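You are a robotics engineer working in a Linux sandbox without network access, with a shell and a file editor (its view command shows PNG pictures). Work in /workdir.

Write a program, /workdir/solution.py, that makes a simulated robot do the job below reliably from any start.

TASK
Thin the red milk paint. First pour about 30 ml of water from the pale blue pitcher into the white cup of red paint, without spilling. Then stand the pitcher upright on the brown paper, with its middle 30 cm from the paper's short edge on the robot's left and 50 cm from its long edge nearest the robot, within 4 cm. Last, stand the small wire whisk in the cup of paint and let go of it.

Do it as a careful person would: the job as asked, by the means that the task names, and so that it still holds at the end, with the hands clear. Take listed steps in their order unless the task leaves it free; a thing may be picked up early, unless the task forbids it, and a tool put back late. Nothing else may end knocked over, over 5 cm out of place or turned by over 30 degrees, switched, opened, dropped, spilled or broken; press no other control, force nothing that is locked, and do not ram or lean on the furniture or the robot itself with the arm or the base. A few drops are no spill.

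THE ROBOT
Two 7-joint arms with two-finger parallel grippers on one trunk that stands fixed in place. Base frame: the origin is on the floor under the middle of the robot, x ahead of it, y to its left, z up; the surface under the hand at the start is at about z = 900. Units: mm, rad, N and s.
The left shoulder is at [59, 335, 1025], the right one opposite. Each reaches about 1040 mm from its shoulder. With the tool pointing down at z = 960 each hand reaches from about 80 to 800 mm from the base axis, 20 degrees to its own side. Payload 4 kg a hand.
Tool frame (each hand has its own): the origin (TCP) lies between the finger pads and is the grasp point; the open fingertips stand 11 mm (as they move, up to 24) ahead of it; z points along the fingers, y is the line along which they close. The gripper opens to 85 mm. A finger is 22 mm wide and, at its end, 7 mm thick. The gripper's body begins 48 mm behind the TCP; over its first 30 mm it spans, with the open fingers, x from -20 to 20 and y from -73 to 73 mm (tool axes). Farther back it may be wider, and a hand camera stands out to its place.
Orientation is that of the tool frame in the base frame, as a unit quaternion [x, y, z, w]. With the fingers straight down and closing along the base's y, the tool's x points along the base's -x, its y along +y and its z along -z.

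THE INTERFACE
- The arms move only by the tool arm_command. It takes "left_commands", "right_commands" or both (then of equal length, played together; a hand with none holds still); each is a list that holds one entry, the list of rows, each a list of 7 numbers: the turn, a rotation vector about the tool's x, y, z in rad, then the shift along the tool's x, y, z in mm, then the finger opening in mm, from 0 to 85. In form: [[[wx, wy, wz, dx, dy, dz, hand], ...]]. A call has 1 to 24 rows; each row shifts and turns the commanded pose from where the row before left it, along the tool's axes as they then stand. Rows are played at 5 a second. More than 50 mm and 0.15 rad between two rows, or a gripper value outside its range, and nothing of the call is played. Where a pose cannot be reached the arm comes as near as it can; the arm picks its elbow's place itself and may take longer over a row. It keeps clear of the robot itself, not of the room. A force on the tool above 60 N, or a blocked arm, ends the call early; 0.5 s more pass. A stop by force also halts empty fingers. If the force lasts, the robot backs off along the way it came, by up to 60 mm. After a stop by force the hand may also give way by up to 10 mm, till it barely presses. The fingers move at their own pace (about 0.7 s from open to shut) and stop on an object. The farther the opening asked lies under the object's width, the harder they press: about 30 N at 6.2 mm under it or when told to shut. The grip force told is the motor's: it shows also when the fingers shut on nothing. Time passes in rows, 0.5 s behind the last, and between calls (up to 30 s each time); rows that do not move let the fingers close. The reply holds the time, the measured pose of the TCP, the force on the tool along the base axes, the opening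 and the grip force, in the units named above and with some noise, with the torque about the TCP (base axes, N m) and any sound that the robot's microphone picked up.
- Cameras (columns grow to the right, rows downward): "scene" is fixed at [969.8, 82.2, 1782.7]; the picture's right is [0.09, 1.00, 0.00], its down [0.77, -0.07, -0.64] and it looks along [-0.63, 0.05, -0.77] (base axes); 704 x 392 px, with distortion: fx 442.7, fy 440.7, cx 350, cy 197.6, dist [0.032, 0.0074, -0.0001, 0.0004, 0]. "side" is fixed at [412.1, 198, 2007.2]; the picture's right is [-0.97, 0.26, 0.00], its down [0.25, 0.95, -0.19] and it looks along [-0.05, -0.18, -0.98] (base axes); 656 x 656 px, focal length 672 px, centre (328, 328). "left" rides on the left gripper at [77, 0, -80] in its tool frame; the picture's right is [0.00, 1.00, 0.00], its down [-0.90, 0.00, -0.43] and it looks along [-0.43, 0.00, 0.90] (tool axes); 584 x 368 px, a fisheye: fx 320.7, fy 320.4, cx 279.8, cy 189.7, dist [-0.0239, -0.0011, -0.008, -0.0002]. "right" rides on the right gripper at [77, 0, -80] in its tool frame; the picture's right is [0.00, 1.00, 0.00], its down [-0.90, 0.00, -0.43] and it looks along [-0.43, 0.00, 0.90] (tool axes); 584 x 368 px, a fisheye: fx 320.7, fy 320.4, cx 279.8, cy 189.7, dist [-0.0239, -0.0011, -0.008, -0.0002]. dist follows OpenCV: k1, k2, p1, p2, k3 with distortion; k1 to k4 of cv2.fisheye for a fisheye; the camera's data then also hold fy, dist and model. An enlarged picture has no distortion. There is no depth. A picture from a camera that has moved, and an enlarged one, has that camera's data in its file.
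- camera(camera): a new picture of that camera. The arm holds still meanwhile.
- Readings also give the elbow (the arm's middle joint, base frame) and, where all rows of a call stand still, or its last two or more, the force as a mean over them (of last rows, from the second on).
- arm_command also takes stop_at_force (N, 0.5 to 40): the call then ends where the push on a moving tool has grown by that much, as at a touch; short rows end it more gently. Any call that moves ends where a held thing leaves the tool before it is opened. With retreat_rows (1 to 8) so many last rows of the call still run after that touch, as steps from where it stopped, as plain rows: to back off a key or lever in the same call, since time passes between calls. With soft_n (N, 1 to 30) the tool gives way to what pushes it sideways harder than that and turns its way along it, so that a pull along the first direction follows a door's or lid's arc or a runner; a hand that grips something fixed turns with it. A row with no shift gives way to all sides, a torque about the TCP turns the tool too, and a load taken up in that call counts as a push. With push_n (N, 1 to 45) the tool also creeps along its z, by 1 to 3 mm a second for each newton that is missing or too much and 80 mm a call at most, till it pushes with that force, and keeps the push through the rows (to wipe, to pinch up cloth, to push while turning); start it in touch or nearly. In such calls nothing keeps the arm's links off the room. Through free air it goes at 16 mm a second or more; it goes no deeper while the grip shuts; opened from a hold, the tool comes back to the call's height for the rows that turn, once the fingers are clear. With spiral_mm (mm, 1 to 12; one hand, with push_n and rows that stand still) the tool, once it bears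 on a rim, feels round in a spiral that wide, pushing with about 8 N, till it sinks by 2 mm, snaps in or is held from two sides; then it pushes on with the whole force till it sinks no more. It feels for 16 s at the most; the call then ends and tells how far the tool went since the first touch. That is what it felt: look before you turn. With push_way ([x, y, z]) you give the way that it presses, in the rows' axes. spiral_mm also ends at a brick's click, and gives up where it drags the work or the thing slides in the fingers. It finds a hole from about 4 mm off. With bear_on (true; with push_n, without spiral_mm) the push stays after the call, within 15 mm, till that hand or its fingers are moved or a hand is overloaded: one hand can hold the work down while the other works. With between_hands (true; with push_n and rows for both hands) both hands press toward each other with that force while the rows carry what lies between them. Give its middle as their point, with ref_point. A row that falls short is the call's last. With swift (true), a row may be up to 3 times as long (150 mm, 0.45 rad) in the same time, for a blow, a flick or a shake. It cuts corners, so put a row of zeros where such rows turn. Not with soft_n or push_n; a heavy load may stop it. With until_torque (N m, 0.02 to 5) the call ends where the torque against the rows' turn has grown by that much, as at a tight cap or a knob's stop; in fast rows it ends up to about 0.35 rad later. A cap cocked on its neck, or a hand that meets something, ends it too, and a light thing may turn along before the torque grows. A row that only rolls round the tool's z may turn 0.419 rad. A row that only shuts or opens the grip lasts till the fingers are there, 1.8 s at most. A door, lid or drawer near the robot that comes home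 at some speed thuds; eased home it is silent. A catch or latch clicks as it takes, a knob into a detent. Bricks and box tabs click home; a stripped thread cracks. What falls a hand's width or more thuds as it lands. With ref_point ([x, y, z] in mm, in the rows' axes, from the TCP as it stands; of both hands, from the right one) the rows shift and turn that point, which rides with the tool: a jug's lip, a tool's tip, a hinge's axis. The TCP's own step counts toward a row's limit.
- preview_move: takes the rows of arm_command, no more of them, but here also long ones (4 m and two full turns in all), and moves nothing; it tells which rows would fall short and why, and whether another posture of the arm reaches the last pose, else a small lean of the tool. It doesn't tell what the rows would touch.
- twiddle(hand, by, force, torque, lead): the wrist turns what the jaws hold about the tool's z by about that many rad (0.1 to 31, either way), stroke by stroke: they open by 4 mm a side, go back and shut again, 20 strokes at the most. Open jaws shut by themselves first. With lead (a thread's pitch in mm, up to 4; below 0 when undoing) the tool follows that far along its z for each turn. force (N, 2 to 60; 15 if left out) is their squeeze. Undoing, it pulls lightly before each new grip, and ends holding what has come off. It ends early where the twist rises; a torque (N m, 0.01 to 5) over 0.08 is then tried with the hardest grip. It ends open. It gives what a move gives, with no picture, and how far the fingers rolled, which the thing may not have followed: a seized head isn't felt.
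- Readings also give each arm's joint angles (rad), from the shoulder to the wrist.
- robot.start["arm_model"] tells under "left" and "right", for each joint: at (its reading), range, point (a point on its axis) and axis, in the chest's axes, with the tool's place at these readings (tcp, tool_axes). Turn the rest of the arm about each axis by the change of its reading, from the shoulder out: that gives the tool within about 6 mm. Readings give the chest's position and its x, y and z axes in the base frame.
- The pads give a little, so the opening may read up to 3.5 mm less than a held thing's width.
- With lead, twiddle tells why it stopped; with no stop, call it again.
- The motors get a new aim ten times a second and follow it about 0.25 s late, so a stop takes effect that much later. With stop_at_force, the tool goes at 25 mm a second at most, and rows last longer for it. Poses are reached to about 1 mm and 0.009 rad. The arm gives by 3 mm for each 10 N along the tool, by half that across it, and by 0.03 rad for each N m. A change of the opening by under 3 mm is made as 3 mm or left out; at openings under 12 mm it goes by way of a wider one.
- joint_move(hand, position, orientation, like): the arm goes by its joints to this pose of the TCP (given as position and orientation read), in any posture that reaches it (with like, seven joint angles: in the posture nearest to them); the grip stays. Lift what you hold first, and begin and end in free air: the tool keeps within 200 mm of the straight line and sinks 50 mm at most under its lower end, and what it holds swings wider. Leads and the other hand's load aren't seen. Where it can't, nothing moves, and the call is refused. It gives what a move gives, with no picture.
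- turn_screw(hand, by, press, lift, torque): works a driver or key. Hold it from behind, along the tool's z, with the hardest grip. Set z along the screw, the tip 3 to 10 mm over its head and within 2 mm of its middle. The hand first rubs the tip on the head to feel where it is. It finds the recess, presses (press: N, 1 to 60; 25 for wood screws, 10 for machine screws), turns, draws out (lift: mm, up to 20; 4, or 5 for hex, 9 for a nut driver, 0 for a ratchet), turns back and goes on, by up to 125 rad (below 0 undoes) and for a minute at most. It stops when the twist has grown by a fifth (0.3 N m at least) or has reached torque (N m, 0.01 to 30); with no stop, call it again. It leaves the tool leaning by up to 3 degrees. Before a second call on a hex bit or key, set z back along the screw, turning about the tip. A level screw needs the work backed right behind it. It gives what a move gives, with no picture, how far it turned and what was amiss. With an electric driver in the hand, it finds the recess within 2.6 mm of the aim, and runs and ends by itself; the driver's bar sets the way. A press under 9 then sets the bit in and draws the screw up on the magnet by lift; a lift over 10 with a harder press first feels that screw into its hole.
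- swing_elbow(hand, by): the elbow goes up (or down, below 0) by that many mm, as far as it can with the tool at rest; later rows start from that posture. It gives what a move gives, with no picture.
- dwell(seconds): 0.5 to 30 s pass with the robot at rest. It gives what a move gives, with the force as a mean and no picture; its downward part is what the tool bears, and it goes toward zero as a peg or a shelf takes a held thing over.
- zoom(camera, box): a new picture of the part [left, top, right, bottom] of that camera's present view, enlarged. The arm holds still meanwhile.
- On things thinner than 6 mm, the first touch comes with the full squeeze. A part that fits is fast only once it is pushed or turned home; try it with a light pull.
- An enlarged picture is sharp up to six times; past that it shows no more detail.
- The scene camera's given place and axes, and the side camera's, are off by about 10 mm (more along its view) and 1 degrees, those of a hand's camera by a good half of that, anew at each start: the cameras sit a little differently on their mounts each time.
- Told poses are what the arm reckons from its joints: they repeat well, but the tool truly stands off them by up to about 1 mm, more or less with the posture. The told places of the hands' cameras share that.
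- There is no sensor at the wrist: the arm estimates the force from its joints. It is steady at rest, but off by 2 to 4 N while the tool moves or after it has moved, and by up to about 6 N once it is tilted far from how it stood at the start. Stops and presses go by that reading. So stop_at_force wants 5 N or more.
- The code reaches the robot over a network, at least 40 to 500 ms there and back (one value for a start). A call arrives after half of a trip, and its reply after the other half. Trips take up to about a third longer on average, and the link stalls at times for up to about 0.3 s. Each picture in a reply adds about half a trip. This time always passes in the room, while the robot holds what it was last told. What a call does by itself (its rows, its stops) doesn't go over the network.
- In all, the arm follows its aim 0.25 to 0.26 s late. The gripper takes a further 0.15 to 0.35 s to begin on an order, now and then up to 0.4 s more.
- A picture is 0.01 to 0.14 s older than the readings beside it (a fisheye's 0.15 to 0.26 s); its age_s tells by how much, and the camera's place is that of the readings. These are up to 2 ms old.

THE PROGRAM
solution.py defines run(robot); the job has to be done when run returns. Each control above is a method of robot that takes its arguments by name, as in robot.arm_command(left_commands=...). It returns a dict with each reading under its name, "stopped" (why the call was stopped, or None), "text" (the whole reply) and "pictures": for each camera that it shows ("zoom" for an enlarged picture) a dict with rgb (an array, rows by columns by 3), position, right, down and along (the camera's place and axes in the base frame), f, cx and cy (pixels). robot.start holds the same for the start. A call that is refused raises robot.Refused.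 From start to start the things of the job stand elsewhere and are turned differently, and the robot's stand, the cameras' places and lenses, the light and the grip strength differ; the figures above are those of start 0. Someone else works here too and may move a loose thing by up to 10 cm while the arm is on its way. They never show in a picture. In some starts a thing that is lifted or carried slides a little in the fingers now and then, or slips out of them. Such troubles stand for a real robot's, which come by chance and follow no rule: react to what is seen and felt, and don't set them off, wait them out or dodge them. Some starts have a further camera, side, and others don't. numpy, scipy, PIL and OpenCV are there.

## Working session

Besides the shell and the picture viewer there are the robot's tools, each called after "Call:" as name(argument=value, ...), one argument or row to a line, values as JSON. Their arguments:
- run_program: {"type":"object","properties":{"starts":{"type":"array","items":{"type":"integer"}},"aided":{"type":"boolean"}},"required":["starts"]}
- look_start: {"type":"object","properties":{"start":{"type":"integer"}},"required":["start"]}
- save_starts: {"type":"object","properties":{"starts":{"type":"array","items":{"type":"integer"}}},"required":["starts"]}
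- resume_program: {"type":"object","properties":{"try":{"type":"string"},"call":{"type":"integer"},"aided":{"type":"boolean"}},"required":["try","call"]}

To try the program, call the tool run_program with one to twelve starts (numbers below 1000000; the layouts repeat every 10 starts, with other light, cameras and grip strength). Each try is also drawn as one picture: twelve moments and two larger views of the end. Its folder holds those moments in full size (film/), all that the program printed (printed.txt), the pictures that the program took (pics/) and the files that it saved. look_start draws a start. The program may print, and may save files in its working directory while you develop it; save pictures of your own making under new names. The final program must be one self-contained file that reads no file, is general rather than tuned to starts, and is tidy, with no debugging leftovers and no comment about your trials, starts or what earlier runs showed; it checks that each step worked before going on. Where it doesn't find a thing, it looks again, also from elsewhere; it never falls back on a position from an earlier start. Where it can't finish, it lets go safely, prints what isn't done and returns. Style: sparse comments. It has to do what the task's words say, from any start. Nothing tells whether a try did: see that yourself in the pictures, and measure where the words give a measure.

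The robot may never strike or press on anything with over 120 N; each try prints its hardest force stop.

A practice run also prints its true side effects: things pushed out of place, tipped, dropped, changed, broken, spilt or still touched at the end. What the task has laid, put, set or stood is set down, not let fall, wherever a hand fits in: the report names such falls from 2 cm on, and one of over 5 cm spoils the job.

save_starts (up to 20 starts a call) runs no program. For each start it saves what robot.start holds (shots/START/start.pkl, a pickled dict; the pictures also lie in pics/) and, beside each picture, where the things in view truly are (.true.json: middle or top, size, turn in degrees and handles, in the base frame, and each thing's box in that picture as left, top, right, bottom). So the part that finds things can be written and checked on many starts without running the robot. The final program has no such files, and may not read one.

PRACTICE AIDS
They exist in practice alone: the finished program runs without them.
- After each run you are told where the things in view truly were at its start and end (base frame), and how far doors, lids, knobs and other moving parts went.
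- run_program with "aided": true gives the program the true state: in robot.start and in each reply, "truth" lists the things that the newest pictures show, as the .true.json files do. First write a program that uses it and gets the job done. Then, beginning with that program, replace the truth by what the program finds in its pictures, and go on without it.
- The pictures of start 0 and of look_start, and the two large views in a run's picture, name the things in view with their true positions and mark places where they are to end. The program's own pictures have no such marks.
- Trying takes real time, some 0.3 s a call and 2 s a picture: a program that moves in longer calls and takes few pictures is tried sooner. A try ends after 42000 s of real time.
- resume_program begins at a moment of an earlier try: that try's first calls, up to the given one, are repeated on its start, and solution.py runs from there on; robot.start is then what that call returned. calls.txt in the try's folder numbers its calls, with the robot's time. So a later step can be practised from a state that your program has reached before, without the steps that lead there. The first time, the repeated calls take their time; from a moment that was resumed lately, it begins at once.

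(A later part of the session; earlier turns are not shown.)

```bash
cd /workdir; cat src/d_plan.py src/c3_find.py
```

```text
# ---------------------------------------------------------------- planning

BALLS = {
    "pitcher": np.array([[0, 0, 66, 65], [0, 0, 110, 50], [48, 0, 131, 15], [65, 0, 142, 7]]
                        + [[*p, 26] for p in np.r_[ring(33, 26)[::6], ring(42, 48)[::6]]]
                        + [[*p, 10] for p in ring(46, 136)[::5]] + [[*p, 11] for p in JUG_HANDLE]),
    "cup": np.array([[*p, 24] for p in np.r_[ring(38, 55)[::4], ring(28, 22)[::8]]]),
    "whisk": np.array([[-38, 0, 0, 7], [-12, 0, 0, 7], [14, 0, 0, 7], [40, 0, 0, 7], [72, 0, 0, 12], [104, 0, 0, 17.0]])}
Grip = collections.namedtuple("Grip", "open held back")
GRIPS = {"pitcher": Grip(85, 60, 80), "whisk": Grip(25, 10, 110)}
CARRY_HEIGHT = 18.0
JUG_CENTRE = np.array([0, 0, 55.0])
FIRST_TILT, DRY_TILT, MOST_TILT = rad([38, 57, 78])
TILTS = np.linspace(FIRST_TILT, MOST_TILT, 5)


def angles_of(T):
    """Heading and downward tilt of a pose's x."""
    return np.arctan2(-T[..., 0, 1], T[..., 1, 1]), np.arctan2(-T[..., 2, 0], T[..., 2, 2])


def jug_grip(side, lean):
    """The tool in the pitcher's frame: one finger in the neck, the other behind the handle."""
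    down = np.array([[0, side, 0], [side, 0, 0], [0, 0, -1.0]]).T
    return pose([-76.5, 0, 117], about("y", rad(15)) @ down @ about("y", lean))


def whisk_grip(side, lean, along):
    return pose([along, 0, 17], about("y", -lean) @ np.diag([side, -side, -1.0]))


def pouring(cup, yaw, tilt):
    """The pitcher's pose at a tilt, with its lip toward the cup's middle and its belly clear of the rim."""
    yaw, tilt = np.broadcast_arrays(yaw, tilt)
    back = np.interp(np.degrees(tilt), [30, 45, 60], [42, 19, 13])
    high = np.interp(np.degrees(tilt), [30, 45, 60, 75], [165, 133, 108, 102])
    R = about("z", yaw) @ about("y", tilt)
    return pose(place_of(cup) - heading(yaw) * back[..., None] + high[..., None] * UP - R @ JUG_LIP, R)


def pressing(cup, bearing, pitch):
    """The tool that comes from this bearing and lays its open fingers on the cup's rim."""
    R = about("z", bearing + np.pi) @ about("y", pitch) @ np.array([[0, 0, 1], [0, -1, 0], [1, 0, 0.0]]).T
    return pose(place_of(cup) + CUP_RIM * UP + 24 * heading(bearing) + R @ [11, 0, -2], R)


def whisk_in_cup(cup, bearing, roll, above=0.0):
    """The whisk with its wires on the cup's bottom and its handle on the rim, or on its way there."""
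    R = about("z", bearing + np.pi) @ about("y", rad(41 if above else 37.5)) @ about("x", roll)
    return pose(place_of(cup) + (20.5 + above) * UP - max(26 - above / 3, 0) * heading(bearing) - R @ WHISK_HEAD, R)


class Room:
    """Distances to whatever stands on the table, from a map of heights and from balls."""
    CELL = 10.0
    LOW = np.array([60.0, -700.0, TABLE])
    SHAPE = (92, 150, 30)

    def __init__(self, heights):
        self.balls, self.radii = np.array([[0, 0, -9e3]]), np.zeros(1)
        solid = np.arange(self.SHAPE[2]) * self.CELL <= np.broadcast_to(heights, self.SHAPE[:2])[..., None]
        self.field = ndimage.distance_transform_edt(~solid).astype(np.float32) * self.CELL

    @classmethod
    def floor(cls):
        return cls.LOW + np.stack(np.meshgrid(*map(np.arange, cls.SHAPE[:2]), 0, indexing="ij"), -1)[:, :, 0] * cls.CELL

    def beside(self, balls, radii):
        room = copy.copy(self)
        room.balls, room.radii = np.r_[self.balls, balls], np.r_[self.radii, radii]
        return room

    def including(self, name, T):
        return self.beside(carry(T, BALLS[name][:, :3]), BALLS[name][:, 3])

    def gap(self, points, radii):
        at = (points - self.LOW) / self.CELL
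        inside = np.clip(at, 0, np.array(self.SHAPE) - 1)
        distance = ndimage.map_coordinates(self.field, np.moveaxis(inside, -1, 0), order=1)
        standing = (np.hypot(distance, norm(at - inside) * self.CELL) - radii).min(-1)
        return np.minimum(standing, gap_between(points, radii, self.balls, self.radii))

    def gap_of(self, name, T):
        return self.gap(carry(T, BALLS[name][:, :3]), BALLS[name][:, 3])


class Ways(dict):
    """Ways to do a step, as arrays with one entry for each way. Ease below 0 is unfit, 1 is ample."""
    __getattr__ = dict.__getitem__

    def __call__(self, index):
        return Ways({key: value[index] for key, value in self.items()})

    @property
    def merit(self):
        return np.sqrt(np.maximum(self.ease, 0)) - self.cost

    @property
    def top(self):
        return self.merit[self.ease > 0].max(initial=-2)

    def best(self, count, kind=None):
        """The best that are fit; only one of each kind, if kinds are given."""
        order = np.argsort(-self.merit)
        order = order[self.ease[order] > 0]
        if kind is not None:
            order = order[np.sort(np.unique(np.round(kind[order]), axis=0, return_index=True)[1])]
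        return self(order[:count])

    def times(self, options):
        """Each of these ways with each of the options."""
        i, j = combinations(np.arange(len(self.ease)), np.arange(len(options.ease)))
        a, b = self(i), options(j)
        return Ways({**a, **b}, ease=np.minimum(a.ease, b.ease), cost=a.cost + b.cost)


def combinations(*lists):
    return [grid.ravel() for grid in np.meshgrid(*lists, indexing="ij")]


def ease_of(arm, q, room, opening, fingers=True):
    """How well a posture keeps off joint limits, full stretch and obstacles."""
    balls = arm.balls(q, opening)
    keep = np.ones(len(BALL_RADII), bool)
    keep[:3], keep[FINGERS] = False, fingers
    return np.min([(arm.slack(q) - 0.08) / 0.25, (np.abs(q[:, 3]) - 0.2) / 0.4, (arm.own_gap(balls) - 25) / 50,
                   (room.gap(balls[:, keep], BALL_RADII[keep]) - 8) / 30, np.ones(len(q))], 0)


def track(arm, q, ease, paths, room, opening, fingers=True):
    """Follows tool paths (ways x steps) as the arm would; gives the postures and each way's least ease."""
    postures, q, ease = np.zeros(paths.shape[:2] + (7,)), q.copy(), ease.copy()
    for step in range(paths.shape[1]):
        live = np.flatnonzero(ease > 0)
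        if len(live):
            new, reached = arm.solve(paths[live, step], q[live], 4)
            reached &= np.abs(new - q[live]).max(1) < 0.9
            ease[live] = np.minimum(ease[live], np.where(reached, ease_of(arm, new, room, opening, fingers), -1))
            q[live] = new
        postures[:, step] = q
    return postures, ease


def approaches(arm, near, work, ready, cost, room, opening):
    """Ways to the work poses: by the joints to an entry posture, then straight to ready and on to the work."""
    q, i = arm.postures(work, near, max(10, 600 // len(work)))
    entry = shifted(ready, 50 * UP + 30 * unit((arm.shoulder - place_of(ready)) * [1, 1, 0]))
    paths = np.concatenate([work[None], blend(work, ready, 3), blend(ready, entry, 1)]).swapaxes(0, 1)[i]
    postures, ease = track(arm, q, np.ones(len(q)), paths, room, opening, False)
    return Ways(index=i, q=q, entry=postures[:, -1], approach=postures, ready=ready[i], ease=ease, cost=cost[i])


def grasps(arm, near, name, T, room, misses=0):
    if name == "pitcher":
        side, lean = combinations([1, -1], rad([0, -13, 13, -19, 19]))
        grips, cost = np.array(list(map(jug_grip, side, lean))), (lean / rad(22)) ** 4
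    else:
        side, lean = combinations([1, -1], rad([0, 20]))
        along = (-27, -35, -18)[misses % 3]
        grips, cost = np.array([whisk_grip(*option, along) for option in zip(side, lean)]), 1.2 * lean ** 2
    ways = approaches(arm, near, T @ grips, T @ grips @ pose([0, 0, -GRIPS[name].back]), cost, room, GRIPS[name].open)
    ways["grip"] = grips[ways.index]
    return ways.best(110, np.c_[ways.index, ways.q[:, [0, 2, 4]] * 3])


def holds(arm, near, cup, room):
    bearing, pitch = combinations(rad(np.arange(0, 360, 10.0)), rad([8, 16]))
    work = pressing(cup, bearing, pitch)
    ways = approaches(arm, near, work, shifted(work, 70 * UP + 50 * heading(bearing)), 4 * pitch ** 2, room, 85)
    ways.update(bearing=bearing[ways.index], pitch=pitch[ways.index])
    return ways.best(90, np.c_[ways.index, ways.q[:, 4] > 0, ways.q[:, 2] > 0])


def jug_routes(start, ends, swing, bow, room, steps=14):
    """Pitcher paths that turn by swing and bow sideways; between their ends they are upright and as low as can be."""
    t = np.arange(steps + 1) / steps
    (yaw, first), (_, last) = angles_of(start), angles_of(ends)
    leaving, arriving = ramp(t, 0.55, 0.2), ramp(t, 0.45, 0.8)
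    R = about("z", yaw + np.outer(swing, np.minimum(t / 0.9, 1))) @ about("y", first * leaving + np.outer(last, arriving))
    a, b = carry(start, JUG_CENTRE[None]), carry(ends, JUG_CENTRE[None])
    places = a + (b - a) * t[:, None] + np.cross(UP, unit(b - a)) * np.outer(bow, np.sin(np.pi * t))[..., None]
    low = TABLE + CARRY_HEIGHT + JUG_CENTRE[2]
    places[..., 2] = low + np.maximum(a[..., 2] - low, 0) * leaving + np.maximum(b[..., 2] - low, 0) * arriving
    paths = pose(places - R @ JUG_CENTRE, R)
    lifts = np.array([0, 15, 30, 45, 60.0])
    clear = [room.gap_of("pitcher", shifted(paths, lift * UP)) > 12 for lift in lifts[:-1]]
    lift = lifts[np.argmax(clear + [np.ones_like(clear[0])], 0)]
    lift[:, [0, -1]] *= np.c_[first + 0 * last, last] < rad(20)
    lift[:, 1:-1] = ndimage.maximum_filter1d(lift, 3, axis=1)[:, 1:-1]
    paths = shifted(paths, lift[..., None] * UP)
    return Ways(path=paths, swing=swing, ease=np.minimum(room.gap_of("pitcher", paths[:, 1:-1]).min(1) / 10, 1),
                cost=lift.mean(1) / 200 + np.abs(bow) / 2000 + np.abs(swing) / 40)


SWINGS, BOWS = combinations(rad(np.arange(-300, 301, 12.0)), [0, -90, 90, -180, 180])


def carried(arm, ways, routes, room, name, back):
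    """Each grasp with each route that the arm can follow and then draw back from; in batches, to spare memory."""
    found = []
    for batch in np.array_split(np.arange(len(ways.ease)), len(ways.ease) // 5 + 1):
        both = ways(batch).times(routes)
        tools = both.path @ both.grip[:, None]
        tools = np.concatenate([tools, tools[:, -1:] @ pose([0, 0, -back])], 1)
        postures, ease = track(arm, both.q, both.ease, tools, room, GRIPS[name].held)
        found.append(Ways(both, postures=postures, ease=ease)(ease > 0))
    return Ways({key: np.concatenate([part[key] for part in found]) for key in found[0]})


def pours(arm, ways, jug, cup, room):
    yaw = angles_of(jug)[0] + SWINGS
    tipping = pouring(cup, yaw[:, None], TILTS)
    routes = jug_routes(jug, tipping[:, 0], SWINGS, BOWS, room.including("cup", cup))
    routes.update(yaw=yaw, path=np.concatenate([routes.path, tipping[:, 1:]], 1),
                  ease=np.minimum(routes.ease, room.gap_of("pitcher", tipping).min(1) / 10))
    return carried(arm, ways, routes.best(200), room.including("cup", cup), "pitcher", 0)


def placings(arm, ways, jug, spot, room):
    turned = about("z", angles_of(jug)[0] + SWINGS)
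    ends = pose(spot - turned @ JUG_MIDDLE, turned)
    routes = jug_routes(jug, ends, SWINGS, BOWS, room)
    routes["path"] = np.concatenate([routes.path, ends[:, None]], 1)
    return carried(arm, ways, routes.best(200), room, "pitcher", 65)


def dips(arm, ways, whisk, cup, room):
    bearing, roll = combinations(rad(np.arange(0, 360, 15.0)), rad([0, -25, 25, -50, 50]))
    lifted = shifted(whisk, 130 * UP)
    over, *inside = [whisk_in_cup(cup, bearing, roll, above) for above in (123, 63, 15, 0)]
    paths = np.concatenate([[lifted + 0 * over], blend(lifted, over, 8), inside]).swapaxes(0, 1)
    ease = np.minimum(room.gap_of("whisk", paths[:, :-2]).min(1) / 12, 1)
    routes = Ways(handle=bearing, roll=roll, path=paths, ease=ease, cost=0.15 * roll ** 2)
    return carried(arm, ways.best(24, np.c_[ways.index, ways.q[:, [0, 2, 4]] * 1.5]), routes, room, "whisk", 60)


def handle_clears(handle, bearing):
    return np.abs(wrap(handle - bearing)) > rad(112)


def leaving_room(ways, holder, worker, name, options):
    """Adds to each hold's cost what it takes from the other arm's best way with that thing."""
    balls = holder.balls(ways.q)[:, 3:]
    postures = np.concatenate([options.approach[:, ::2], options.postures], 1)
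    path = options.path[:, :-2] if name == "whisk" else options.path
    links = worker.balls(postures.reshape(-1, 7), GRIPS[name].held)[:, 5:].reshape(len(postures), postures.shape[1] * 20, 3)
    thing = carry(path, BALLS[name][:, :3]).reshape(len(path), path.shape[1] * len(BALLS[name]), 3)
    swept = np.concatenate([links, thing], 1)
    radii = np.r_[np.tile(BALL_RADII[5:] + 8, postures.shape[1]), np.tile(BALLS[name][:, 3], path.shape[1])]
    merits = np.zeros(len(balls))
    for k, own in enumerate(balls):
        ease = np.minimum(options.ease, gap_between(swept, radii, own, BALL_RADII[3:]) / 22)
        if name == "whisk":
            ease[~handle_clears(options.handle, ways.bearing[k])] = -1
        merits[k] = Ways(options, ease=ease).top
    return Ways(ways, cost=ways.cost + (1 - merits) * (1 if name == "pitcher" else 0.4))


# ---------------------------------------------------------------- finding things

def disc(inner, outer, step):
    reach = np.arange(-(outer // step), outer // step + 1) * step
    distance = np.hypot(*np.meshgrid(reach, reach))
    kernel = ((distance >= inner) & (distance <= outer)).astype(np.float32)
    return kernel / kernel.sum()


def best_spot(score, grid):
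    i = np.unravel_index(score.argmax(), score.shape)
    return grid[i], score[i]


def find_jug(views):
    step = 5.0
    grid = table_grid(step)
    score = sum(cv2.filter2D(layer(views, "blue", grid + height * UP)[0], -1, disc(0, radius, step))
                for height, radius in ((20, 52), (60, 64), (120, 48))) / 3
    spot, score = best_spot(score, grid)
    if score < 0.45:
        return None
    views = sorted(views, key=lambda view: norm(view.eye - spot))[:6]
    T, _ = fit_shape(views, "blue", JUG_BODY, pose(spot), [20, 20, 0, 0, 0, 0], (25, 10))
    turned, covered = T @ pose(R=about("z", rad(np.arange(0, 360, 8.0)))), 0
    for view in views:
        gain = (2 * colour(view, "blue") - 0.8) * view.free * (1 - silhouette(view, T, JUG_BODY[:-2]))
        covered = covered + np.array([gain[silhouette(view, J, JUG_BODY[-2:] + JUG_EAR) > 0].sum() for J in turned])
    return refind_jug(views, turned[covered.argmax()])


def refind_jug(views, T):
    T, share = fit_shape(views, "blue", JUG, T, [15, 15, 0, 0, 0, 0.2])
    return T if share > 0.55 else None


def find_cup(views):
    """A pale rim with red paint under it."""
    step = 4.0
    grid = table_grid(step)
    paint = cv2.filter2D(layer(views, "red", grid + 44 * UP)[0], -1, disc(0, 40, step))
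    rim = cv2.filter2D(layer(views, "pale", grid + CUP_RIM * UP)[0], -1, disc(50, 60, step))
    spot, score = best_spot(np.minimum(paint, 0.6) * rim, grid)
    return refind_cup(views, pose(spot)) if score > 0.12 else None


def refind_cup(views, T):
    """Lays a ring on the bright ridge of the rim."""
    reach = np.arange(-95, 96.0)
    grid = place_of(T) + np.stack(np.meshgrid(reach, reach, CUP_RIM, indexing="ij"), -1)[:, :, 0]
    total, weights = 0.0, 1e-9
    for view in views:
        pixels = view.project(grid)
        image = view.sample(np.log(view.rgb[..., 2] + 8), pixels)
        ridge = np.clip(10 * (cv2.GaussianBlur(image, (0, 0), 1) - cv2.GaussianBlur(image, (0, 0), 4)), -1, 1)
        weight = ndimage.minimum_filter(view.usable(pixels), 7) * (300 / norm(view.eye - place_of(T))) ** 4
        total, weights = total + weight * ridge, weights + weight
    kernel = disc(CUP_RADIUS - 1.5, CUP_RADIUS + 1.5, 1.0)
    shown = cv2.filter2D((weights > 1e-6).astype(np.float32), -1, kernel)
    score = (cv2.filter2D((total / weights).astype(np.float32), -1, kernel) / np.maximum(shown, 0.4))[65:-65, 65:-65]
    peak = summit(score)
    return None if peak is None or score.max() < 0.45 else shifted(T, np.r_[peak - 30, 0])


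def find_whisk(views):
    """The whisk lying on the table: a thin red bar with pale wires at one end."""
    step = 2.0
    grid = table_grid(step, TABLE + 8)
    red, pale = layer(views, "red", grid)[0], layer(views, "pale", grid)[0]
    i, j = np.nonzero(red > 0.5)
    if not len(i):
        return None
    yaws = rad(np.arange(0, 360, 4.0))

    def probe(image, xs, ys):
        offsets = np.einsum("yab,pb->pya", about("z", yaws), [[x, y, 0] for x in xs for y in ys]) / step
        padded = np.pad(image, 60)
        return sum(padded[i[:, None] + 60 + o[:, 0], j[:, None] + 60 + o[:, 1]] for o in np.round(offsets).astype(int)) / len(offsets)

    length = np.linspace(-36, 36, 7)
    score = probe(red, length, [0]) - probe(red, length, [-10, 10]) - probe(red, [-50, 52, 60], [0]) \
        + np.minimum(probe(pale, [52, 60, 68, 76], [-2, 2]), 0.4)
    k, y = np.unravel_index(score.argmax(), score.shape)
    if score[k, y] < 0.6:
        return None
    return refind_whisk(views, pose(grid[i[k], j[k]], about("z", yaws[y]) @ about("y", -rad(4.5))))


def refind_whisk(views, T):
    T, share = fit_shape(views, "red", WHISK_HANDLE, T, [6, 6, 0, 0, 0, 0.1], (7, 4, 3))
    return T if share > 0.42 else None


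FIND = {"pitcher": find_jug, "cup": find_cup, "whisk": find_whisk}
REFIND = {"pitcher": refind_jug, "cup": refind_cup, "whisk": refind_whisk}


def largest(mask):
    labels, _ = ndimage.label(ndimage.binary_opening(mask, iterations=2))
    return labels == 1 + np.bincount(labels.ravel(), minlength=2)[1:].argmax()


def fit_line(along, across):
    """Slope and offset of the line that most of the points lie on."""
    offsets = across - np.outer(np.linspace(-0.3, 0.3, 61), along)
    votes = np.exp(-0.5 * ((offsets[:, :, None] - offsets[:, None]) / 6) ** 2).sum(2)
    s, k = np.unravel_index(votes.argmax(), votes.shape)
    close = np.abs(offsets[s] - offsets[s, k]) < 12
    return np.polyfit(along[close], across[close], 1)


def find_stand(views):
    """The place on the paper where the pitcher is to stand."""
    step = 4.0
    grid = table_grid(step) - [30, 0, 0]
    paper, seen = layer(views, "paper", grid)
    sheet = largest(paper > 0.5)
    rows, columns = np.flatnonzero(sheet.sum(1) > 40), np.flatnonzero(sheet.sum(0) > 40)
    last, first = sheet.shape[1] - 1 - sheet[rows, ::-1].argmax(1), sheet[:, columns].argmax(0)
    left = grid[rows, last][seen[rows, np.minimum(last + 3, sheet.shape[1] - 1)]]
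    near = grid[first, columns][seen[np.maximum(first - 3, 0), columns]]
    if min(len(left), len(near)) < 30:
        return None
    (a, left_at), (b, near_at) = fit_line(left[:, 0], left[:, 1] + step / 2), fit_line(near[:, 1], near[:, 0] - step / 2)
    return np.r_[np.linalg.solve([[-a, 1], [1, -b]], [left_at - FROM_LEFT * np.hypot(1, a), near_at + FROM_NEAR * np.hypot(1, b)]), TABLE]


def height_map(views, things):
    """Heights of what else is on the table: space is taken where no view shows paper through it."""
    floor = Room.floor()
    sheet = np.argwhere(largest(layer(views, "paper", floor)[0] > 0.4))[:, ::-1].astype(np.int32)
    sheet = cv2.fillConvexPoly(np.zeros(floor.shape[:2], np.float32), cv2.convexHull(sheet), 1)
    inner = cv2.erode(sheet, np.ones((3, 3)))
    cells = floor[:, :, None] + (np.arange(22) + 0.5)[:, None] * Room.CELL * UP
    clear, taken = 0, 0
    for view in views:
        pixels = view.project(cells)
        known = cv2.dilate(sum(silhouette(view, T, SHAPES[name]) for name, T in things.items()), np.ones((9, 9)))
        ground = (view.on_plane(pixels, TABLE) - Room.LOW)[..., 1::-1] / Room.CELL
        telling = (view.sample(view.free * (known == 0), pixels) > 0.99) & (view.sample(inner, ground) > 0.5)
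        bare = view.sample(cv2.erode(colour(view, "paper"), np.ones((3, 3))), pixels) > 0.5
        clear, taken = clear + (telling & bare), taken + (telling & ~bare)
    heights = np.cumprod((clear == 0) & (taken >= 2), 2).sum(2) * Room.CELL
    heights[:, np.flatnonzero(sheet.sum(0) > 20).max() + 9:] = UNSURVEYED_HEIGHT
    return ndimage.maximum_filter(heights, 3)


def paint_levels(view, cup, facing, low, high):
    """The height at which the liquid ends on the cup's inner wall, at several headings. Paint is redder than the
    wall, water on top of it less so."""
    heights = low[:, None] + np.arange(0, high, 0.05)
    directions = heading(facing[:, None] + rad(np.linspace(-4, 4, 15)))
    points = place_of(cup) + directions[:, :, None] * (43 + 0.11 * heights)[:, None, :, None] + heights[:, None, :, None] * UP
    rgb = view.sample(view.rgb, view.project(points)) + 4
    redness = np.median(np.log(rgb[..., 0] / rgb[..., 1]), 1)
    sign = -1 if np.percentile(redness[:, :40], 75) > 0.55 else 1
    edge = sign * ndimage.gaussian_filter1d(redness, 10, axis=1, order=1, mode="nearest")
    return heights[np.arange(len(heights)), edge.argmax(1)]
```

```bash
cd /workdir; cat dev/rec.py; cat dev/sum2.sh; cat dev/t35.py dev/t36.py dev/t37.py; cat dev/joblib.py
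```

```text
import pickle,sys,time,traceback
np.set_printoptions(linewidth=200,suppress=True,precision=2)
FL=[0,0]; LOG=[]; TRUTH={}; JOB=[]; VIEWS=[]
def tjug():
    t=TRUTH.get('pale blue pitcher'); return t and (np.array(t['centre'],float),t['yaw'],t['tilt'])
def say(*a): print('%5.1f'%JOB[0].body.now['time'],*a)
_call=Body.call
def call(self,name,**a):
    try: r=_call(self,name,**a)
    except self.robot.Refused as e: say('REFUSED',name,str(e)[:120]); raise
    for t in r.get('truth',[]) or []: TRUTH[t['name']]=t
    if r.get('stopped'): say('STOP',name,str(r['stopped'])[:80])
    j=JOB[0]
    if j.hold is not None and j.unloaded is not None:
        f=self.force(j.holder)[2]-j.unloaded; z=self.tool(j.holder)[2,3]
        if abs(f-FL[0])>3 or abs(z-FL[1])>.7: say('Fz %.1f z %.1f'%(f,z),name,list(a)[-1]); FL[:]=f,z
    if 'sound' in r.get('text','') or 'heard' in r.get('text',''): say('SOUND',[l for l in r['text'].splitlines() if 'sound' in l or 'heard' in l])
    return r
Body.call=call
_view=Body.view
def view(self,camera,p):
    v=_view(self,camera,p); j=JOB[0]; f=sys._getframe(2); tag=f.f_code.co_name if f.f_code.co_name[0]!='<' else f.f_back.f_code.co_name
    LOG.append(dict(tag=tag,time=self.now['time'],camera=camera,pic={**p,'rgb':cv2.imencode('.png',np.ascontiguousarray(p['rgb']))[1]},err=self.mount_error[camera],tools={h:self.tool(h) for h in HANDS},opening={h:self.opening(h) for h in HANDS},q={h:self.joints(h) for h in HANDS},truth=dict(TRUTH),at=dict(j.at),held=j.held,grip=j.grip,bearing=None if j.hold is None else j.hold.bearing))
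    return v
Body.view=view
_fit=fit_shape; SH=[0]
SS=[]
def fit_shape(*a,**k):
    T,s=_fit(*a,**k); SH[0]=s; SS.append(s); return T,s
def errs(name,T):
    if name=='pitcher' and tjug():
        c,y,t=tjug(); yaw,tilt=angles_of(T); return 'err %s yaw %.1f tilt %.1f/%d'%(np.round((carry(T,np.array([[-19.6,0,78.]]))[0]-c)@about('z',yaw),1),np.degrees(wrap(yaw-rad(y))),np.degrees(np.arccos(min(T[2,2],1))),t)
    t=TRUTH.get({'cup':'paint cup','whisk':'mini whisk'}.get(name))
    if t: return 'err %s tilt %s'%(np.round(carry(T,np.array([[36.5 if name=='whisk' else 0,0,0]]))[0,:2]-t['centre'][:2],1),t['tilt'])
    return ''
def wrapm(cls,name,after=None,before=None):
    f=getattr(cls,name)
    def g(self,*a,**k):
        if before: before(self,*a)
        r=f(self,*a,**k)
        if after: after(self,r,*a)
        return r
    setattr(cls,name,g)
D=lambda a:np.round(np.degrees(wrap(np.array(a)))).astype(int)
wrapm(Job,'__init__',lambda s,r,*a:JOB.append(s))
wrapm(Job,'survey',lambda s,r:say('survey',len(LOG),*[n+' '+errs(n,T) for n,T in s.at.items()],s.stand.round()))
wrapm(Job,'confirm',lambda s,r,h,n:say('confirm',n,errs(n,s.at[n]),'share %.2f'%SH[0] if n!='cup' else ''))
wrapm(Job,'search',lambda s,r,h,n,x:say('search',n,errs(n,s.at[n])),lambda s,h,n,x:say('searching',n,'share %.2f'%SH[0]))
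wrapm(Job,'see_grip',lambda s,r,*h:say('grip',errs('pitcher',s.pose_of('pitcher')),'sh',(np.array(SS[-6:])*100).astype(int),'turn',np.degrees(rotvec(axes_of(s.grip@inv(s.taken)))).round(1),'mm %.1f'%norm(place_of(inv(s.taken)@s.grip)),'open',s.body.opening(s.worker),'z %.0f'%(place_of(s.pose_of('pitcher'))[2]-TABLE)))
G0=[None]
def _lv(s): G0[0]=s.grip
wrapm(Job,'level_jug',None,_lv)
wrapm(Job,'rated_holds',lambda s,r,J:say('holds',D(angles_of(J)[0]),D(r.bearing[:1]),r.merit[:1]))
wrapm(Job,'press',lambda s,r:say('press',D(s.hold.bearing),D(s.hold.pitch),s.body.force(s.holder),s.unloaded))
wrapm(Job,'travel',lambda s,r,h,w:say('travel',h,None if r is None else {k:(D(r[k]).tolist() if k in('yaw','handle','roll','bearing') else round(float(r[k]),2)) for k in('index','yaw','handle','roll','bearing','ease','cost') if k in r}) if r is None or 'index' in r else None)
WAY=[None]
def _pl(s,r,n,*p):
    WAY[0]=r; say('way',n,{k:(D(r[k]).tolist() if k in('yaw','handle','roll') else round(float(r[k]),2)) for k in('yaw','swing','handle','roll','ease','cost') if k in r},'open',s.body.opening(s.worker))
wrapm(Job,'planned',_pl)
wrapm(Job,'set_down',lambda s,r,T:say('set down dz %.1f'%(place_of(s.body.tool(s.worker)@inv(s.grip))[2]-place_of(T)[2])))
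wrapm(Job,'stand_whisk',lambda s,r:say('whisk share %.2f'%SH[0],TRUTH.get('mini whisk'),TRUTH.get('paint cup')))
def _rd(s,r):
    j=JOB[0]; c=TRUTH.get('paint cup',{}); say('gauge tilt %.1f'%np.degrees(angles_of(j.pose_of('pitcher'))[1]),'ml %.1f'%r[0],'%.1f'%r[1],'Fz %.0f'%(j.body.force(j.holder)[2]-j.unloaded),j.body.opening(j.worker),c.get('centre'),c.get('tilt'),'real %.0f'%(time.time()-T0))
_read=Gauge.read
wrapm(Gauge,'read',_rd)
GA=[]
wrapm(Gauge,'__init__',lambda s,r,*a:(GA.append(s),say('base %.1f'%np.median(s.base))))
def _fin(s,r):
    if GA and s.hold is not None: say('FINAL ml %.1f'%_read(GA[0])[0],'reckoned %.1f'%s.poured)
wrapm(Job,'stand_jug',_fin)
wrapm(Job,'free_cup',lambda s,r:say('freed real %.0f'%(time.time()-T0)))
if DRY:
    def meter(self,yaw):
        self.move(self.worker,[pouring(self.at['cup'],yaw,FIRST_TILT)@self.grip],5,turn=.02); g=Gauge(self.body,self.holder,self.at['cup'],self.hold.bearing)
        self.tilt=FIRST_TILT; self.tip(yaw,rad(44),.03); g.read(); self.tip(yaw,FIRST_TILT,.03); self.poured=30
    Job.meter=meter
_att=attempt
def attempt(*a):
    try: return _att(*a)
    except Exception as e:
        if not isinstance(e,Trouble): traceback.print_exc(file=sys.stdout)
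        raise
_run=run
def run(robot):
    global T0
    T0=time.time(); out=sys.stdout; sys.stdout=open('out.txt','w',buffering=1)
    for t in robot.start.get('truth',[]) or []: TRUTH[t['name']]=t
    try: _run(robot)
    except Exception: traceback.print_exc(file=sys.stdout)
    finally:
        say('end real %.1f min'%((time.time()-T0)/60)); sys.stdout=out; pickle.dump(LOG,open('log.pkl','wb'))
#!/bin/sh
cd /workdir; for D in runs/$1*; do O=$D/out.txt; echo "== ${D#*start} $(grep -h -E ' press ' $O | tr -s ' ' | cut -c1-50 | tr '\n' '|')"; grep gauge $O | awk '{printf "%s/%s ", $4,$6; r[NR]=$NF; t[NR]=$1} END{for(i=2;i<=NR;i++){x=(r[i]-r[i-1])/(t[i]-t[i-1]); if(x>m)m=x}; printf " dt %.1f", t[NR-1]-t[NR-2]}' | tail -c ${2:-150}; echo; grep -h -E "FINAL|again|end real|Stopped|Could|whisk share|SOUND|REFUSED|Error" $O | tr -s ' ' | sed 's/None//g; s/Trying again: //' | cut -c1-60 | tr '\n' '|'; echo; done
exec(open('/workdir/dev/off.py').read())
ims=[]; n=int(sys.argv[2])
for run in sys.argv[1].split(','):
    L=[e for e in rec(run) if e['tag'] in('read','__init__') and e['v'].model is None]
    for e in L[:1]+L[-(n-1):]:
        im=cv2.resize(e['v'].rgb,(300,170),interpolation=cv2.INTER_AREA); ims.append(label(im,'%s %.1f'%(run[-3:],e['time'])))
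mont(ims,n,s=float(sys.argv[3]))
exec(open('/workdir/dev/off.py').read())
for run in sorted(glob.glob('/workdir/runs/'+sys.argv[1]+'/log.pkl')):
    run=run.split('/')[-2]; L=[e for e in rec(run) if e['tag'] in('read','__init__') and e['v'].model is None]
    if not L: continue
    cup=L[0]['at']['cup']; facing=L[0]['bearing']+np.pi+rad(np.arange(-45,46,9.)); f=paint_levels
    rough=np.median(f(L[0]['v'],cup,facing,np.full(11,22.),40)); base=f(L[0]['v'],cup,facing,np.full(11,rough-5),10); o='%.1f~%.1f:'%(rough,np.median(np.abs(base-np.median(base))))
    for e in L[1:][-int(sys.argv[2]):]:
        r=(f(e['v'],cup,facing,base-4,14)-base)*6.9; m=np.median(r); o+=' %5.1f~%3.1f'%(m,np.median(np.abs(r-m)))
    print(run[-3:],o)
exec(open('/workdir/dev/off.py').read())
ims=[]
for run,sel in eval(sys.argv[1]):
    L=[e for e in rec(run) if e['tag'] in('read','__init__') and e['v'].model is None]
    cup=L[0]['at']['cup']; f=L[0]['bearing']+np.pi+rad(np.arange(49,-49,-.25)); h=np.arange(58,34,-.15)
    P=place_of(cup)+heading(f)[None]*(43+.11*h)[:,None,None]+h[:,None,None]*UP
    for k in sel:
        e=L[k]; im=np.clip(e['v'].sample(e['v'].rgb,e['v'].project(P))*1.7,0,255)
        for z in (42,46.3): im[np.abs(h-z).argmin(),::8]=(0,255,0)
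        ims.append(label(im,'%s %.1f'%(run[-3:],e['time'])))
mont(ims,4,s=1)
exec(open('/workdir/dev/off.py').read()); exec(compile(open('/workdir/src/e_job.py').read(),'e_job','exec'))
sys.path.insert(0,'/workdir/dev'); from mock import Mock
np.set_printoptions(linewidth=200,suppress=True,precision=2)
D=lambda a:np.round(np.degrees(wrap(np.array(a)))).astype(int)
R=pickle.load(open('/workdir/dev/rooms2.pkl','rb'))
def state(n,e):
    j=Job(Mock(n%10)); _,j.stand,H=R[100+n%10]; j.fixed=Room(H); j.at=dict(e['at']); j.held=e['held']; j.grip=e['grip']
    for h in HANDS:
        j.body.now[h+'_joint angles']=e['q'][h]; j.body.now[h+'_position']=place_of(e['tools'][h]); j.body.now[h+'_orientation']=quaternion(axes_of(e['tools'][h])); j.body.now[h+'_opening']=e['opening'][h]
    if e['bearing'] is not None: j.hold=Ways(bearing=e['bearing'])
    return j
def terms(arm,q,room,opening,fingers=True):
    balls = arm.balls(q, opening); keep = np.ones(len(BALL_RADII), bool); keep[:3], keep[FINGERS] = False, fingers
    return np.array([(arm.slack(q) - 0.08) / 0.25, (np.abs(q[:, 3]) - 0.2) / 0.4, (arm.own_gap(balls) - 25) / 50,(room.gap(balls[:, keep], BALL_RADII[keep]) - 8) / 30]).T
def deaths(arm,w,room):
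    import collections
    st=(np.abs(np.diff(w.postures,axis=1)).sum(2)>0).sum(1); q=w.postures[:,-1]; T=terms(arm,q,room,60); c=collections.Counter()
    for k in range(len(st)):
        if w.ease[k]>0: c['ok']+=1; continue
        why='unreached' if T[k].min()>0 else ['slack%d'%np.minimum(q[k]-arm.low,arm.high-q[k]).argmin(),'stretch','own','room'][T[k].argmin()]
        c[(int(st[k])//3*3,why)]+=1
    return sorted(c.items(),key=str)
```

```bash
cd /workdir; cat runs/035_start133/out.txt | cut -c1-190 | head -90; ls runs/035_start133
```

```text
 41.8 survey 9 pitcher  cup  whisk  [661.  22. 900.]
 41.8 holds -136 [-40] [-0.21]
 41.8 holds -136 [170] [-0.27]
 41.8 holds -160 [-60] [-0.15]
 41.8 holds 176 [170] [-0.25]
 41.8 holds -88 [170] [-0.32]
 41.8 holds 140 [-60] [-0.14]
 41.8 holds 80 [170] [-0.22]
 41.8 holds 20 [-40] [0.15]
 74.9 travel left {'index': 0.0, 'ease': 0.61, 'cost': 0.13}
 77.9 confirm pitcher  share 0.88
 79.1 confirm pitcher  share 0.84
 87.9 grip  sh [81 83 81 76 78 80] turn [-0.7 -0.7  1. ] mm 2.7 open 58.7 z 25
 89.7 way pitcher {'swing': 2.72, 'ease': 0.65, 'cost': 0.07} open 58.7
 94.9 grip  sh [83 83 84 85 81 78] turn [-1.3 -1.1  1.1] mm 3.5 open 58.7 z 13
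 99.7 grip  sh [83 83 83 84 83 79] turn [-1.3 -0.2  1.4] mm 12.2 open 59.2 z 10
103.8 STOP arm_command stopped in row 8 (left hand): the force on the tool changed by as much as was as
106.8 set down dz 1.0
109.0 confirm pitcher  share 0.92
Trying again: the pitcher slid in the fingers.
110.2 holds -12 [-60] [-2.51]
122.7 travel right {'index': 60.0, 'bearing': -60, 'ease': 0.65, 'cost': 3.46}
123.9 confirm cup  
125.8 confirm cup  
129.2 Fz -0.1 z 989.9 arm_command right_commands
130.0 Fz -0.2 z 988.5 arm_command right_commands
130.8 Fz -0.1 z 987.3 arm_command right_commands
131.6 Fz 5.1 z 986.6 arm_command right_commands
132.4 Fz 6.9 z 985.8 arm_command right_commands
133.9 Fz 16.6 z 985.6 arm_command right_commands
134.7 Fz 20.2 z 985.5 arm_command right_commands
135.5 Fz 26.0 z 985.1 arm_command right_commands
136.3 Fz 30.2 z 984.9 arm_command right_commands
137.7 press -60 8 [-1.  -3.2 32.6] 1.9
137.7 travel left None
Trying again: found no way to the pitcher.
137.7 holds -12 [-60] [-2.26]
137.7 travel left None
Trying again: found no way to the pitcher.
137.7 holds -12 [-60] [-2.26]
137.7 travel left None
Trying again: found no way to the pitcher.
137.7 holds -12 [-60] [-2.26]
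137.7 travel left None
Trying again: found no way to the pitcher.
137.7 holds -12 [-60] [-2.26]
137.7 travel left None
Trying again: found no way to the pitcher.
137.7 holds -12 [-60] [-2.26]
137.7 travel left None
Trying again: found no way to the pitcher.
137.7 holds -12 [-60] [-2.26]
137.7 travel left None
Stopped: found no way to the pitcher. Not done: pour the water; stand the pitcher on its place; stand the whisk in the cup.
157.5 freed real 741
162.3 end real 12.5 min
calls.txt
film
film.png
log.pkl
out.txt
pics
printed.txt
solution.py
```

```bash
cd /workdir; for s in 131 132 134; do echo == $s; grep -v -E "grip err|confirm" runs/035_start$s/out.txt | cut -c1-130 | head -90; done
```

```text
== 131
 50.6 survey 9 pitcher  cup  whisk  [661. 119. 900.]
 50.6 holds 89 [-110] [0.47]
 75.6 travel right {'index': 50.0, 'bearing': -110, 'ease': 0.76, 'cost': 0.57}
 82.4 Fz -0.2 z 990.0 arm_command right_commands
 83.3 Fz -0.2 z 988.4 arm_command right_commands
 84.1 Fz 0.1 z 987.4 arm_command right_commands
 85.8 Fz 4.4 z 986.4 arm_command right_commands
 87.5 Fz 9.2 z 986.0 arm_command right_commands
 88.4 Fz 12.8 z 985.8 arm_command right_commands
 90.0 Fz 17.2 z 985.7 arm_command right_commands
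 90.9 Fz 20.9 z 985.6 arm_command right_commands
 92.6 Fz 26.2 z 985.8 arm_command right_commands
 94.8 Fz 30.1 z 985.5 arm_command bear_on
 94.8 press -110 8 [ 0.9 -0.7 29.8] -0.3
 94.8 REFUSED joint_move it found no way there; nothing moved
112.8 travel left {'index': 5.0, 'yaw': 173, 'ease': 0.68, 'cost': 0.3}
125.7 grip  sh [78 78 76 82 77 74] turn [-0.9 -0.1 -0.8] mm 1.8 open 58.9 z 22
127.4 way pitcher {'yaw': 173, 'swing': 1.47, 'ease': 1.0, 'cost': 0.07} open 58.9
131.3 grip  sh [94 94 78 71 91 69] turn [-0.9 -0.4 -3.9] mm 34.3 open 55.0 z 1
135.5 STOP arm_command stopped in row 8 (left hand): the force on the tool changed by as much as was as
138.4 set down dz 1.5
Trying again: the pitcher slid in the fingers.
143.3 holds 124 [-110] [0.71]
154.8 travel left {'index': 5.0, 'yaw': 172, 'ease': 1.0, 'cost': 0.09}
166.8 grip  sh [79 78 79 78 79 74] turn [-0.2  0.3 -0.2] mm 1.9 open 58.9 z 22
169.4 way pitcher {'yaw': 172, 'swing': 0.84, 'ease': 1.0, 'cost': 0.08} open 58.9
172.2 grip  sh [82 80 81 81 81 72] turn [-0.1 -0.3 -0.6] mm 4.3 open 58.9 z 43
176.2 grip  sh [80 80 79 79 80 71] turn [-0.5 -0.3 -0.7] mm 5.5 open 58.9 z 60
180.1 grip  sh [81 81 81 82 81 72] turn [-0.8 -0.7 -0.7] mm 4.0 open 58.9 z 78
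181.8 base 41.5
185.3 gauge tilt 57.1 ml -0.7 0.0 Fz 31 58.9 None None real 767
186.4 gauge tilt 58.6 ml 0.0 0.6 Fz 31 58.9 None None real 815
187.5 gauge tilt 60.0 ml -0.4 0.0 Fz 31 58.9 None None real 850
188.6 gauge tilt 61.3 ml -0.7 0.0 Fz 31 58.9 None None real 884
189.8 gauge tilt 62.9 ml -0.7 0.0 Fz 31 58.9 None None real 924
190.9 gauge tilt 64.4 ml 0.0 0.6 Fz 31 58.9 None None real 959
192.1 gauge tilt 65.8 ml -1.1 0.0 Fz 31 58.9 None None real 998
193.2 gauge tilt 67.4 ml -3.0 0.0 Fz 31 58.9 None None real 1060
194.2 gauge tilt 69.0 ml 1.1 4.1 Fz 31 58.9 None None real 1131
195.3 gauge tilt 70.6 ml -1.4 0.0 Fz 31 58.9 None None real 1212
196.6 gauge tilt 71.8 ml 41.2 10.0 Fz 31 58.9 None None real 1296
200.4 gauge tilt 59.3 ml 47.9 1.8 Fz 31 58.9 None None real 1447
203.3 way pitcher {'swing': -0.21, 'ease': 1.0, 'cost': 0.25} open 58.9
207.2 grip  sh [85 85 85 85 84 76] turn [ 0.5 -0.5 -2.1] mm 7.3 open 58.9 z 105
210.8 grip  sh [84 84 84 84 84 76] turn [ 0.6  0.1 -2. ] mm 8.1 open 58.9 z 64
214.0 grip  sh [84 83 83 83 82 74] turn [ 0.6  0.1 -1.9] mm 7.7 open 58.9 z 33
218.7 STOP arm_command stopped in row 7 (left hand): the force on the tool changed by as much as was as
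221.6 set down dz 0.7
225.9 FINAL ml 47.2 reckoned 50.9
236.3 travel left {'index': 2.0, 'handle': 30, 'roll': 25, 'ease': 0.26, 'cost': 0.16}
244.6 STOP arm_command stopped in row 11 (left hand): the force on the tool changed by as much as was a
249.4 way whisk {'handle': 30, 'roll': 25, 'ease': 0.26, 'cost': 0.03} open 9.9
268.3 freed real 1834
271.8 whisk share 0.63 None None
282.4 freed real 1886
Done, with about 51 ml poured.
294.3 end real 31.7 min
== 132
 50.8 survey 9 pitcher  cup  whisk  [663.  22. 900.]
 50.8 holds -105 [-120] [0.47]
 73.4 travel right {'index': 48.0, 'bearing': -120, 'ease': 0.89, 'cost': 0.6}
 79.6 Fz -0.1 z 990.5 arm_command right_commands
 80.4 Fz -0.1 z 988.6 arm_command right_commands
 81.2 Fz -0.1 z 987.3 arm_command right_commands
 82.7 Fz 4.1 z 986.5 arm_command right_commands
 83.5 Fz 7.9 z 986.1 arm_command right_commands
 85.0 Fz 14.3 z 986.1 arm_command right_commands
 86.6 Fz 19.2 z 986.0 arm_command right_commands
 87.3 Fz 22.7 z 985.7 arm_command right_commands
 88.9 Fz 27.1 z 985.3 arm_command right_commands
 89.7 Fz 31.6 z 985.2 arm_command right_commands
 91.0 press -120 8 [-2.1  0.  31.2] 1.4
106.0 travel left {'index': 6.0, 'yaw': -165, 'ease': 1.0, 'cost': 0.37}
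119.2 Fz 31.5 z 986.3 arm_command left_commands
119.2 grip  sh [78 81 78 79 76 77] turn [ 0.3 -0.3 -0.6] mm 2.2 open 59.6 z 23
120.8 way pitcher {'yaw': -165, 'swing': -1.05, 'ease': 1.0, 'cost': 0.07} open 59.6
123.9 grip  sh [80 80 80 79 78 80] turn [-1.7 -1.3 -0.2] mm 1.7 open 59.6 z 14
127.8 grip  sh [80 79 80 79 81 76] turn [ 0.  -1.8 -0.9] mm 2.7 open 59.6 z 60
131.8 grip  sh [77 77 77 77 78 76] turn [-0.2 -1.5 -0.7] mm 2.9 open 59.6 z 76
133.4 base 40.8
136.8 gauge tilt 56.7 ml 0.0 0.0 Fz 31 59.6 None None real 429
137.7 gauge tilt 58.4 ml 0.0 0.0 Fz 31 59.6 None None real 465
138.6 gauge tilt 59.8 ml 0.4 0.2 Fz 31 59.6 None None real 505
139.5 gauge tilt 61.4 ml 0.4 0.2 Fz 31 59.6 None None real 543
140.4 gauge tilt 63.1 ml 0.0 0.0 Fz 31 59.6 None None real 582
141.3 gauge tilt 64.5 ml 0.0 0.0 Fz 31 59.6 None None real 622
142.2 gauge tilt 65.9 ml 0.0 0.0 Fz 31 59.6 None None real 661
143.1 gauge tilt 67.3 ml 0.0 0.0 Fz 31 59.6 None None real 705
144.0 gauge tilt 68.6 ml -3.0 0.0 Fz 32 59.6 None None real 790
144.9 gauge tilt 70.6 ml 12.4 6.9 Fz 32 59.6 None None real 855
144.9 gauge tilt 70.6 ml -3.0 0.0 Fz 32 59.6 None None real 866
146.0 gauge tilt 71.8 ml 21.7 10.0 Fz 32 59.6 None None real 929
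149.5 gauge tilt 59.1 ml 35.5 4.0 Fz 32 59.6 None None real 1061
152.2 way pitcher {'swing': 0.0, 'ease': 1.0, 'cost': 0.19} open 59.6
155.3 grip  sh [82 83 84 84 83 83] turn [-2.4 -2.9 -1.4] mm 5.1 open 59.6 z 92
159.5 grip  sh [79 82 80 82 81 85] turn [-0.1 -1.9 -1.1] mm 3.5 open 59.6 z 50
162.4 grip  sh [79 81 80 80 81 80] turn [-0.4 -2.1 -1. ] mm 3.6 open 59.6 z 32
167.4 STOP arm_command stopped in row 7 (left hand): the force on the tool changed by as much as was as
170.9 set down dz 1.5
174.9 FINAL ml 35.5 reckoned 38.5
179.4 travel left {'index': 0.0, 'handle': 0, 'roll': 25, 'ease': 0.26, 'cost': 0.09}
191.3 way whisk {'handle': 0, 'roll': 25, 'ease': 0.26, 'cost': 0.03} open 10.0
211.8 freed real 1551
215.4 whisk share 0.87 None None
224.2 freed real 1578
Done, with about 38 ml poured.
229.3 end real 26.4 min
== 134
 49.1 survey 9 pitcher  cup  whisk  [662. 120. 900.]
 49.1 holds 160 [-120] [0.27]
 75.2 travel right {'index': 48.0, 'bearing': -120, 'ease': 0.38, 'cost': 0.48}
 83.9 Fz 0.9 z 989.7 arm_command right_commands
 85.0 Fz 2.5 z 988.4 arm_command right_commands
 86.0 Fz 3.1 z 987.4 arm_command right_commands
 87.1 Fz 6.5 z 987.1 arm_command right_commands
 88.2 Fz 8.8 z 986.3 arm_command right_commands
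 90.4 Fz 12.9 z 986.0 arm_command right_commands
 91.5 Fz 16.7 z 986.2 arm_command right_commands
 92.5 Fz 19.8 z 986.0 arm_command right_commands
 94.7 Fz 24.6 z 985.9 arm_command right_commands
 95.8 Fz 28.9 z 985.7 arm_command right_commands
 97.5 press -120 8 [-0.8  1.5 31.4] 2.0
113.0 travel left {'index': 5.0, 'yaw': 172, 'ease': 1.0, 'cost': 0.25}
128.6 grip  sh [81 82 82 83 81 77] turn [ 1.3 -0.7  0. ] mm 2.3 open 58.9 z 20
131.1 way pitcher {'yaw': 172, 'swing': 0.21, 'ease': 1.0, 'cost': 0.06} open 58.9
134.5 grip  sh [82 82 82 82 78 78] turn [ 1.4 -0.5  0.3] mm 1.0 open 58.9 z 49
139.0 Fz 29.1 z 986.6 arm_command left_commands
139.0 grip  sh [82 84 82 83 81 76] turn [ 1.2 -1.   0.3] mm 1.5 open 58.9 z 59
143.8 grip  sh [85 85 82 86 82 75] turn [ 1.4 -1.1  0.3] mm 2.0 open 58.9 z 77
146.1 base 40.4
150.7 gauge tilt 56.8 ml 0.7 0.1 Fz 29 58.9 None None real 461
152.3 gauge tilt 58.5 ml 0.7 0.0 Fz 29 58.9 None None real 533
154.0 gauge tilt 60.1 ml 0.7 0.0 Fz 29 58.9 None None real 591
155.7 gauge tilt 61.3 ml 0.7 0.0 Fz 29 58.9 None None real 663
157.4 gauge tilt 62.8 ml -0.4 0.0 Fz 29 58.9 None None real 763
159.2 gauge tilt 64.3 ml 0.0 0.2 Fz 29 58.9 None None real 814
160.9 gauge tilt 65.9 ml 0.0 0.0 Fz 29 58.9 None None real 869
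162.6 gauge tilt 67.3 ml -3.0 0.0 Fz 29 58.9 None None real 926
164.4 gauge tilt 68.9 ml 3.2 3.4 Fz 29 58.9 None None real 987
166.1 gauge tilt 70.4 ml 11.7 5.0 Fz 29 58.9 None None real 1038
166.1 gauge tilt 70.4 ml 17.0 8.1 Fz 29 58.9 None None real 1056
166.1 gauge tilt 70.4 ml 19.5 9.6 Fz 29 58.9 None None real 1073
166.1 gauge tilt 70.4 ml 23.4 10.0 Fz 29 58.9 None None real 1091
172.7 gauge tilt 57.7 ml 33.0 1.5 Fz 29 58.9 None None real 1195
176.2 way pitcher {'swing': 0.0, 'ease': 0.96, 'cost': 0.22} open 58.9
179.8 grip  sh [85 82 82 83 81 76] turn [ 1.  -0.7  0.1] mm 2.3 open 58.9 z 94
184.6 grip  sh [82 87 83 84 78 75] turn [ 1.4 -0.7  0.2] mm 1.2 open 58.9 z 61
188.6 grip  sh [80 83 80 86 80 78] turn [ 1.5 -0.7  0.3] mm 0.8 open 58.9 z 33
194.2 STOP arm_command stopped in row 8 (left hand): the force on the tool changed by as much as was as
198.3 set down dz 0.2
203.4 FINAL ml 33.4 reckoned 36.0
209.8 travel left {'index': 0.0, 'handle': 0, 'roll': 25, 'ease': 0.26, 'cost': 0.1}
224.4 way whisk {'handle': 0, 'roll': 25, 'ease': 0.26, 'cost': 0.03} open 10.1
246.2 freed real 1680
250.3 whisk share 0.84 None None
259.9 freed real 1745
Done, with about 36 ml poured.
266.0 end real 29.2 min
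```

```bash
cd /workdir; grep -n -E "zoom" -B1 -A1 runs/035_start134/calls.txt | cut -c1-140 | tail -50; cat runs/035_start134/printed.txt | head -20; ls runs/035_start134/pics | tail -30 | tr '\n' ' '; f=$(ls runs/035_start134/pics/*zoom*.json | tail -1); cat $f
```

```text
66-66 146.5 s camera
67:67 147.1 s zoom
68-68 150.7 s arm_command
69:69 151.0 s zoom
70-70 152.3 s arm_command
71:71 152.7 s zoom
72-72 154.0 s arm_command
73:73 154.4 s zoom
74-74 155.7 s arm_command
75:75 156.1 s zoom
76-76 157.4 s arm_command
77:77 157.8 s zoom
78-78 159.2 s arm_command
79:79 159.6 s zoom
80-80 160.9 s arm_command
81:81 161.3 s zoom
82-82 162.6 s arm_command
83:83 163.0 s zoom
84-84 164.4 s arm_command
85:85 164.8 s zoom
86-86 166.1 s arm_command
87:87 166.5 s zoom
88:88 167.1 s zoom
89:89 167.7 s zoom
90:90 168.3 s zoom
91-91 170.2 s arm_command
92-92 172.7 s dwell
93:93 173.1 s zoom
94-94 176.2 s arm_command
--
107-107 203.4 s arm_command
108:108 203.8 s zoom
109-109 209.8 s joint_move
102_zoom.json 102_zoom.png 104_zoom.json 104_zoom.png 106_zoom.json 106_zoom.png 107_zoom.json 107_zoom.png 108_zoom.json 108_zoom.png 109_zoom.json 109_zoom.png 113_zoom.json 113_zoom.png 117_left.json 117_left.png 119_left.json 119_left.png 121_left.json 121_left.png 128_left.json 128_left.png 131_zoom.json 131_zoom.png 135_left.json 135_left.png 138_left.json 138_left.png 154_left.json 154_left.png {"position": [452.7, -224.3, 1073.1], "right": [0.8641, -0.5031, 0.0029], "down": [-0.2722, -0.4722, -0.8384], "along": [0.4232, 0.7237, -0.545], "f": 1081.2, "cx": 365.0, "cy": 69.1, "age_s": 0.185}
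```

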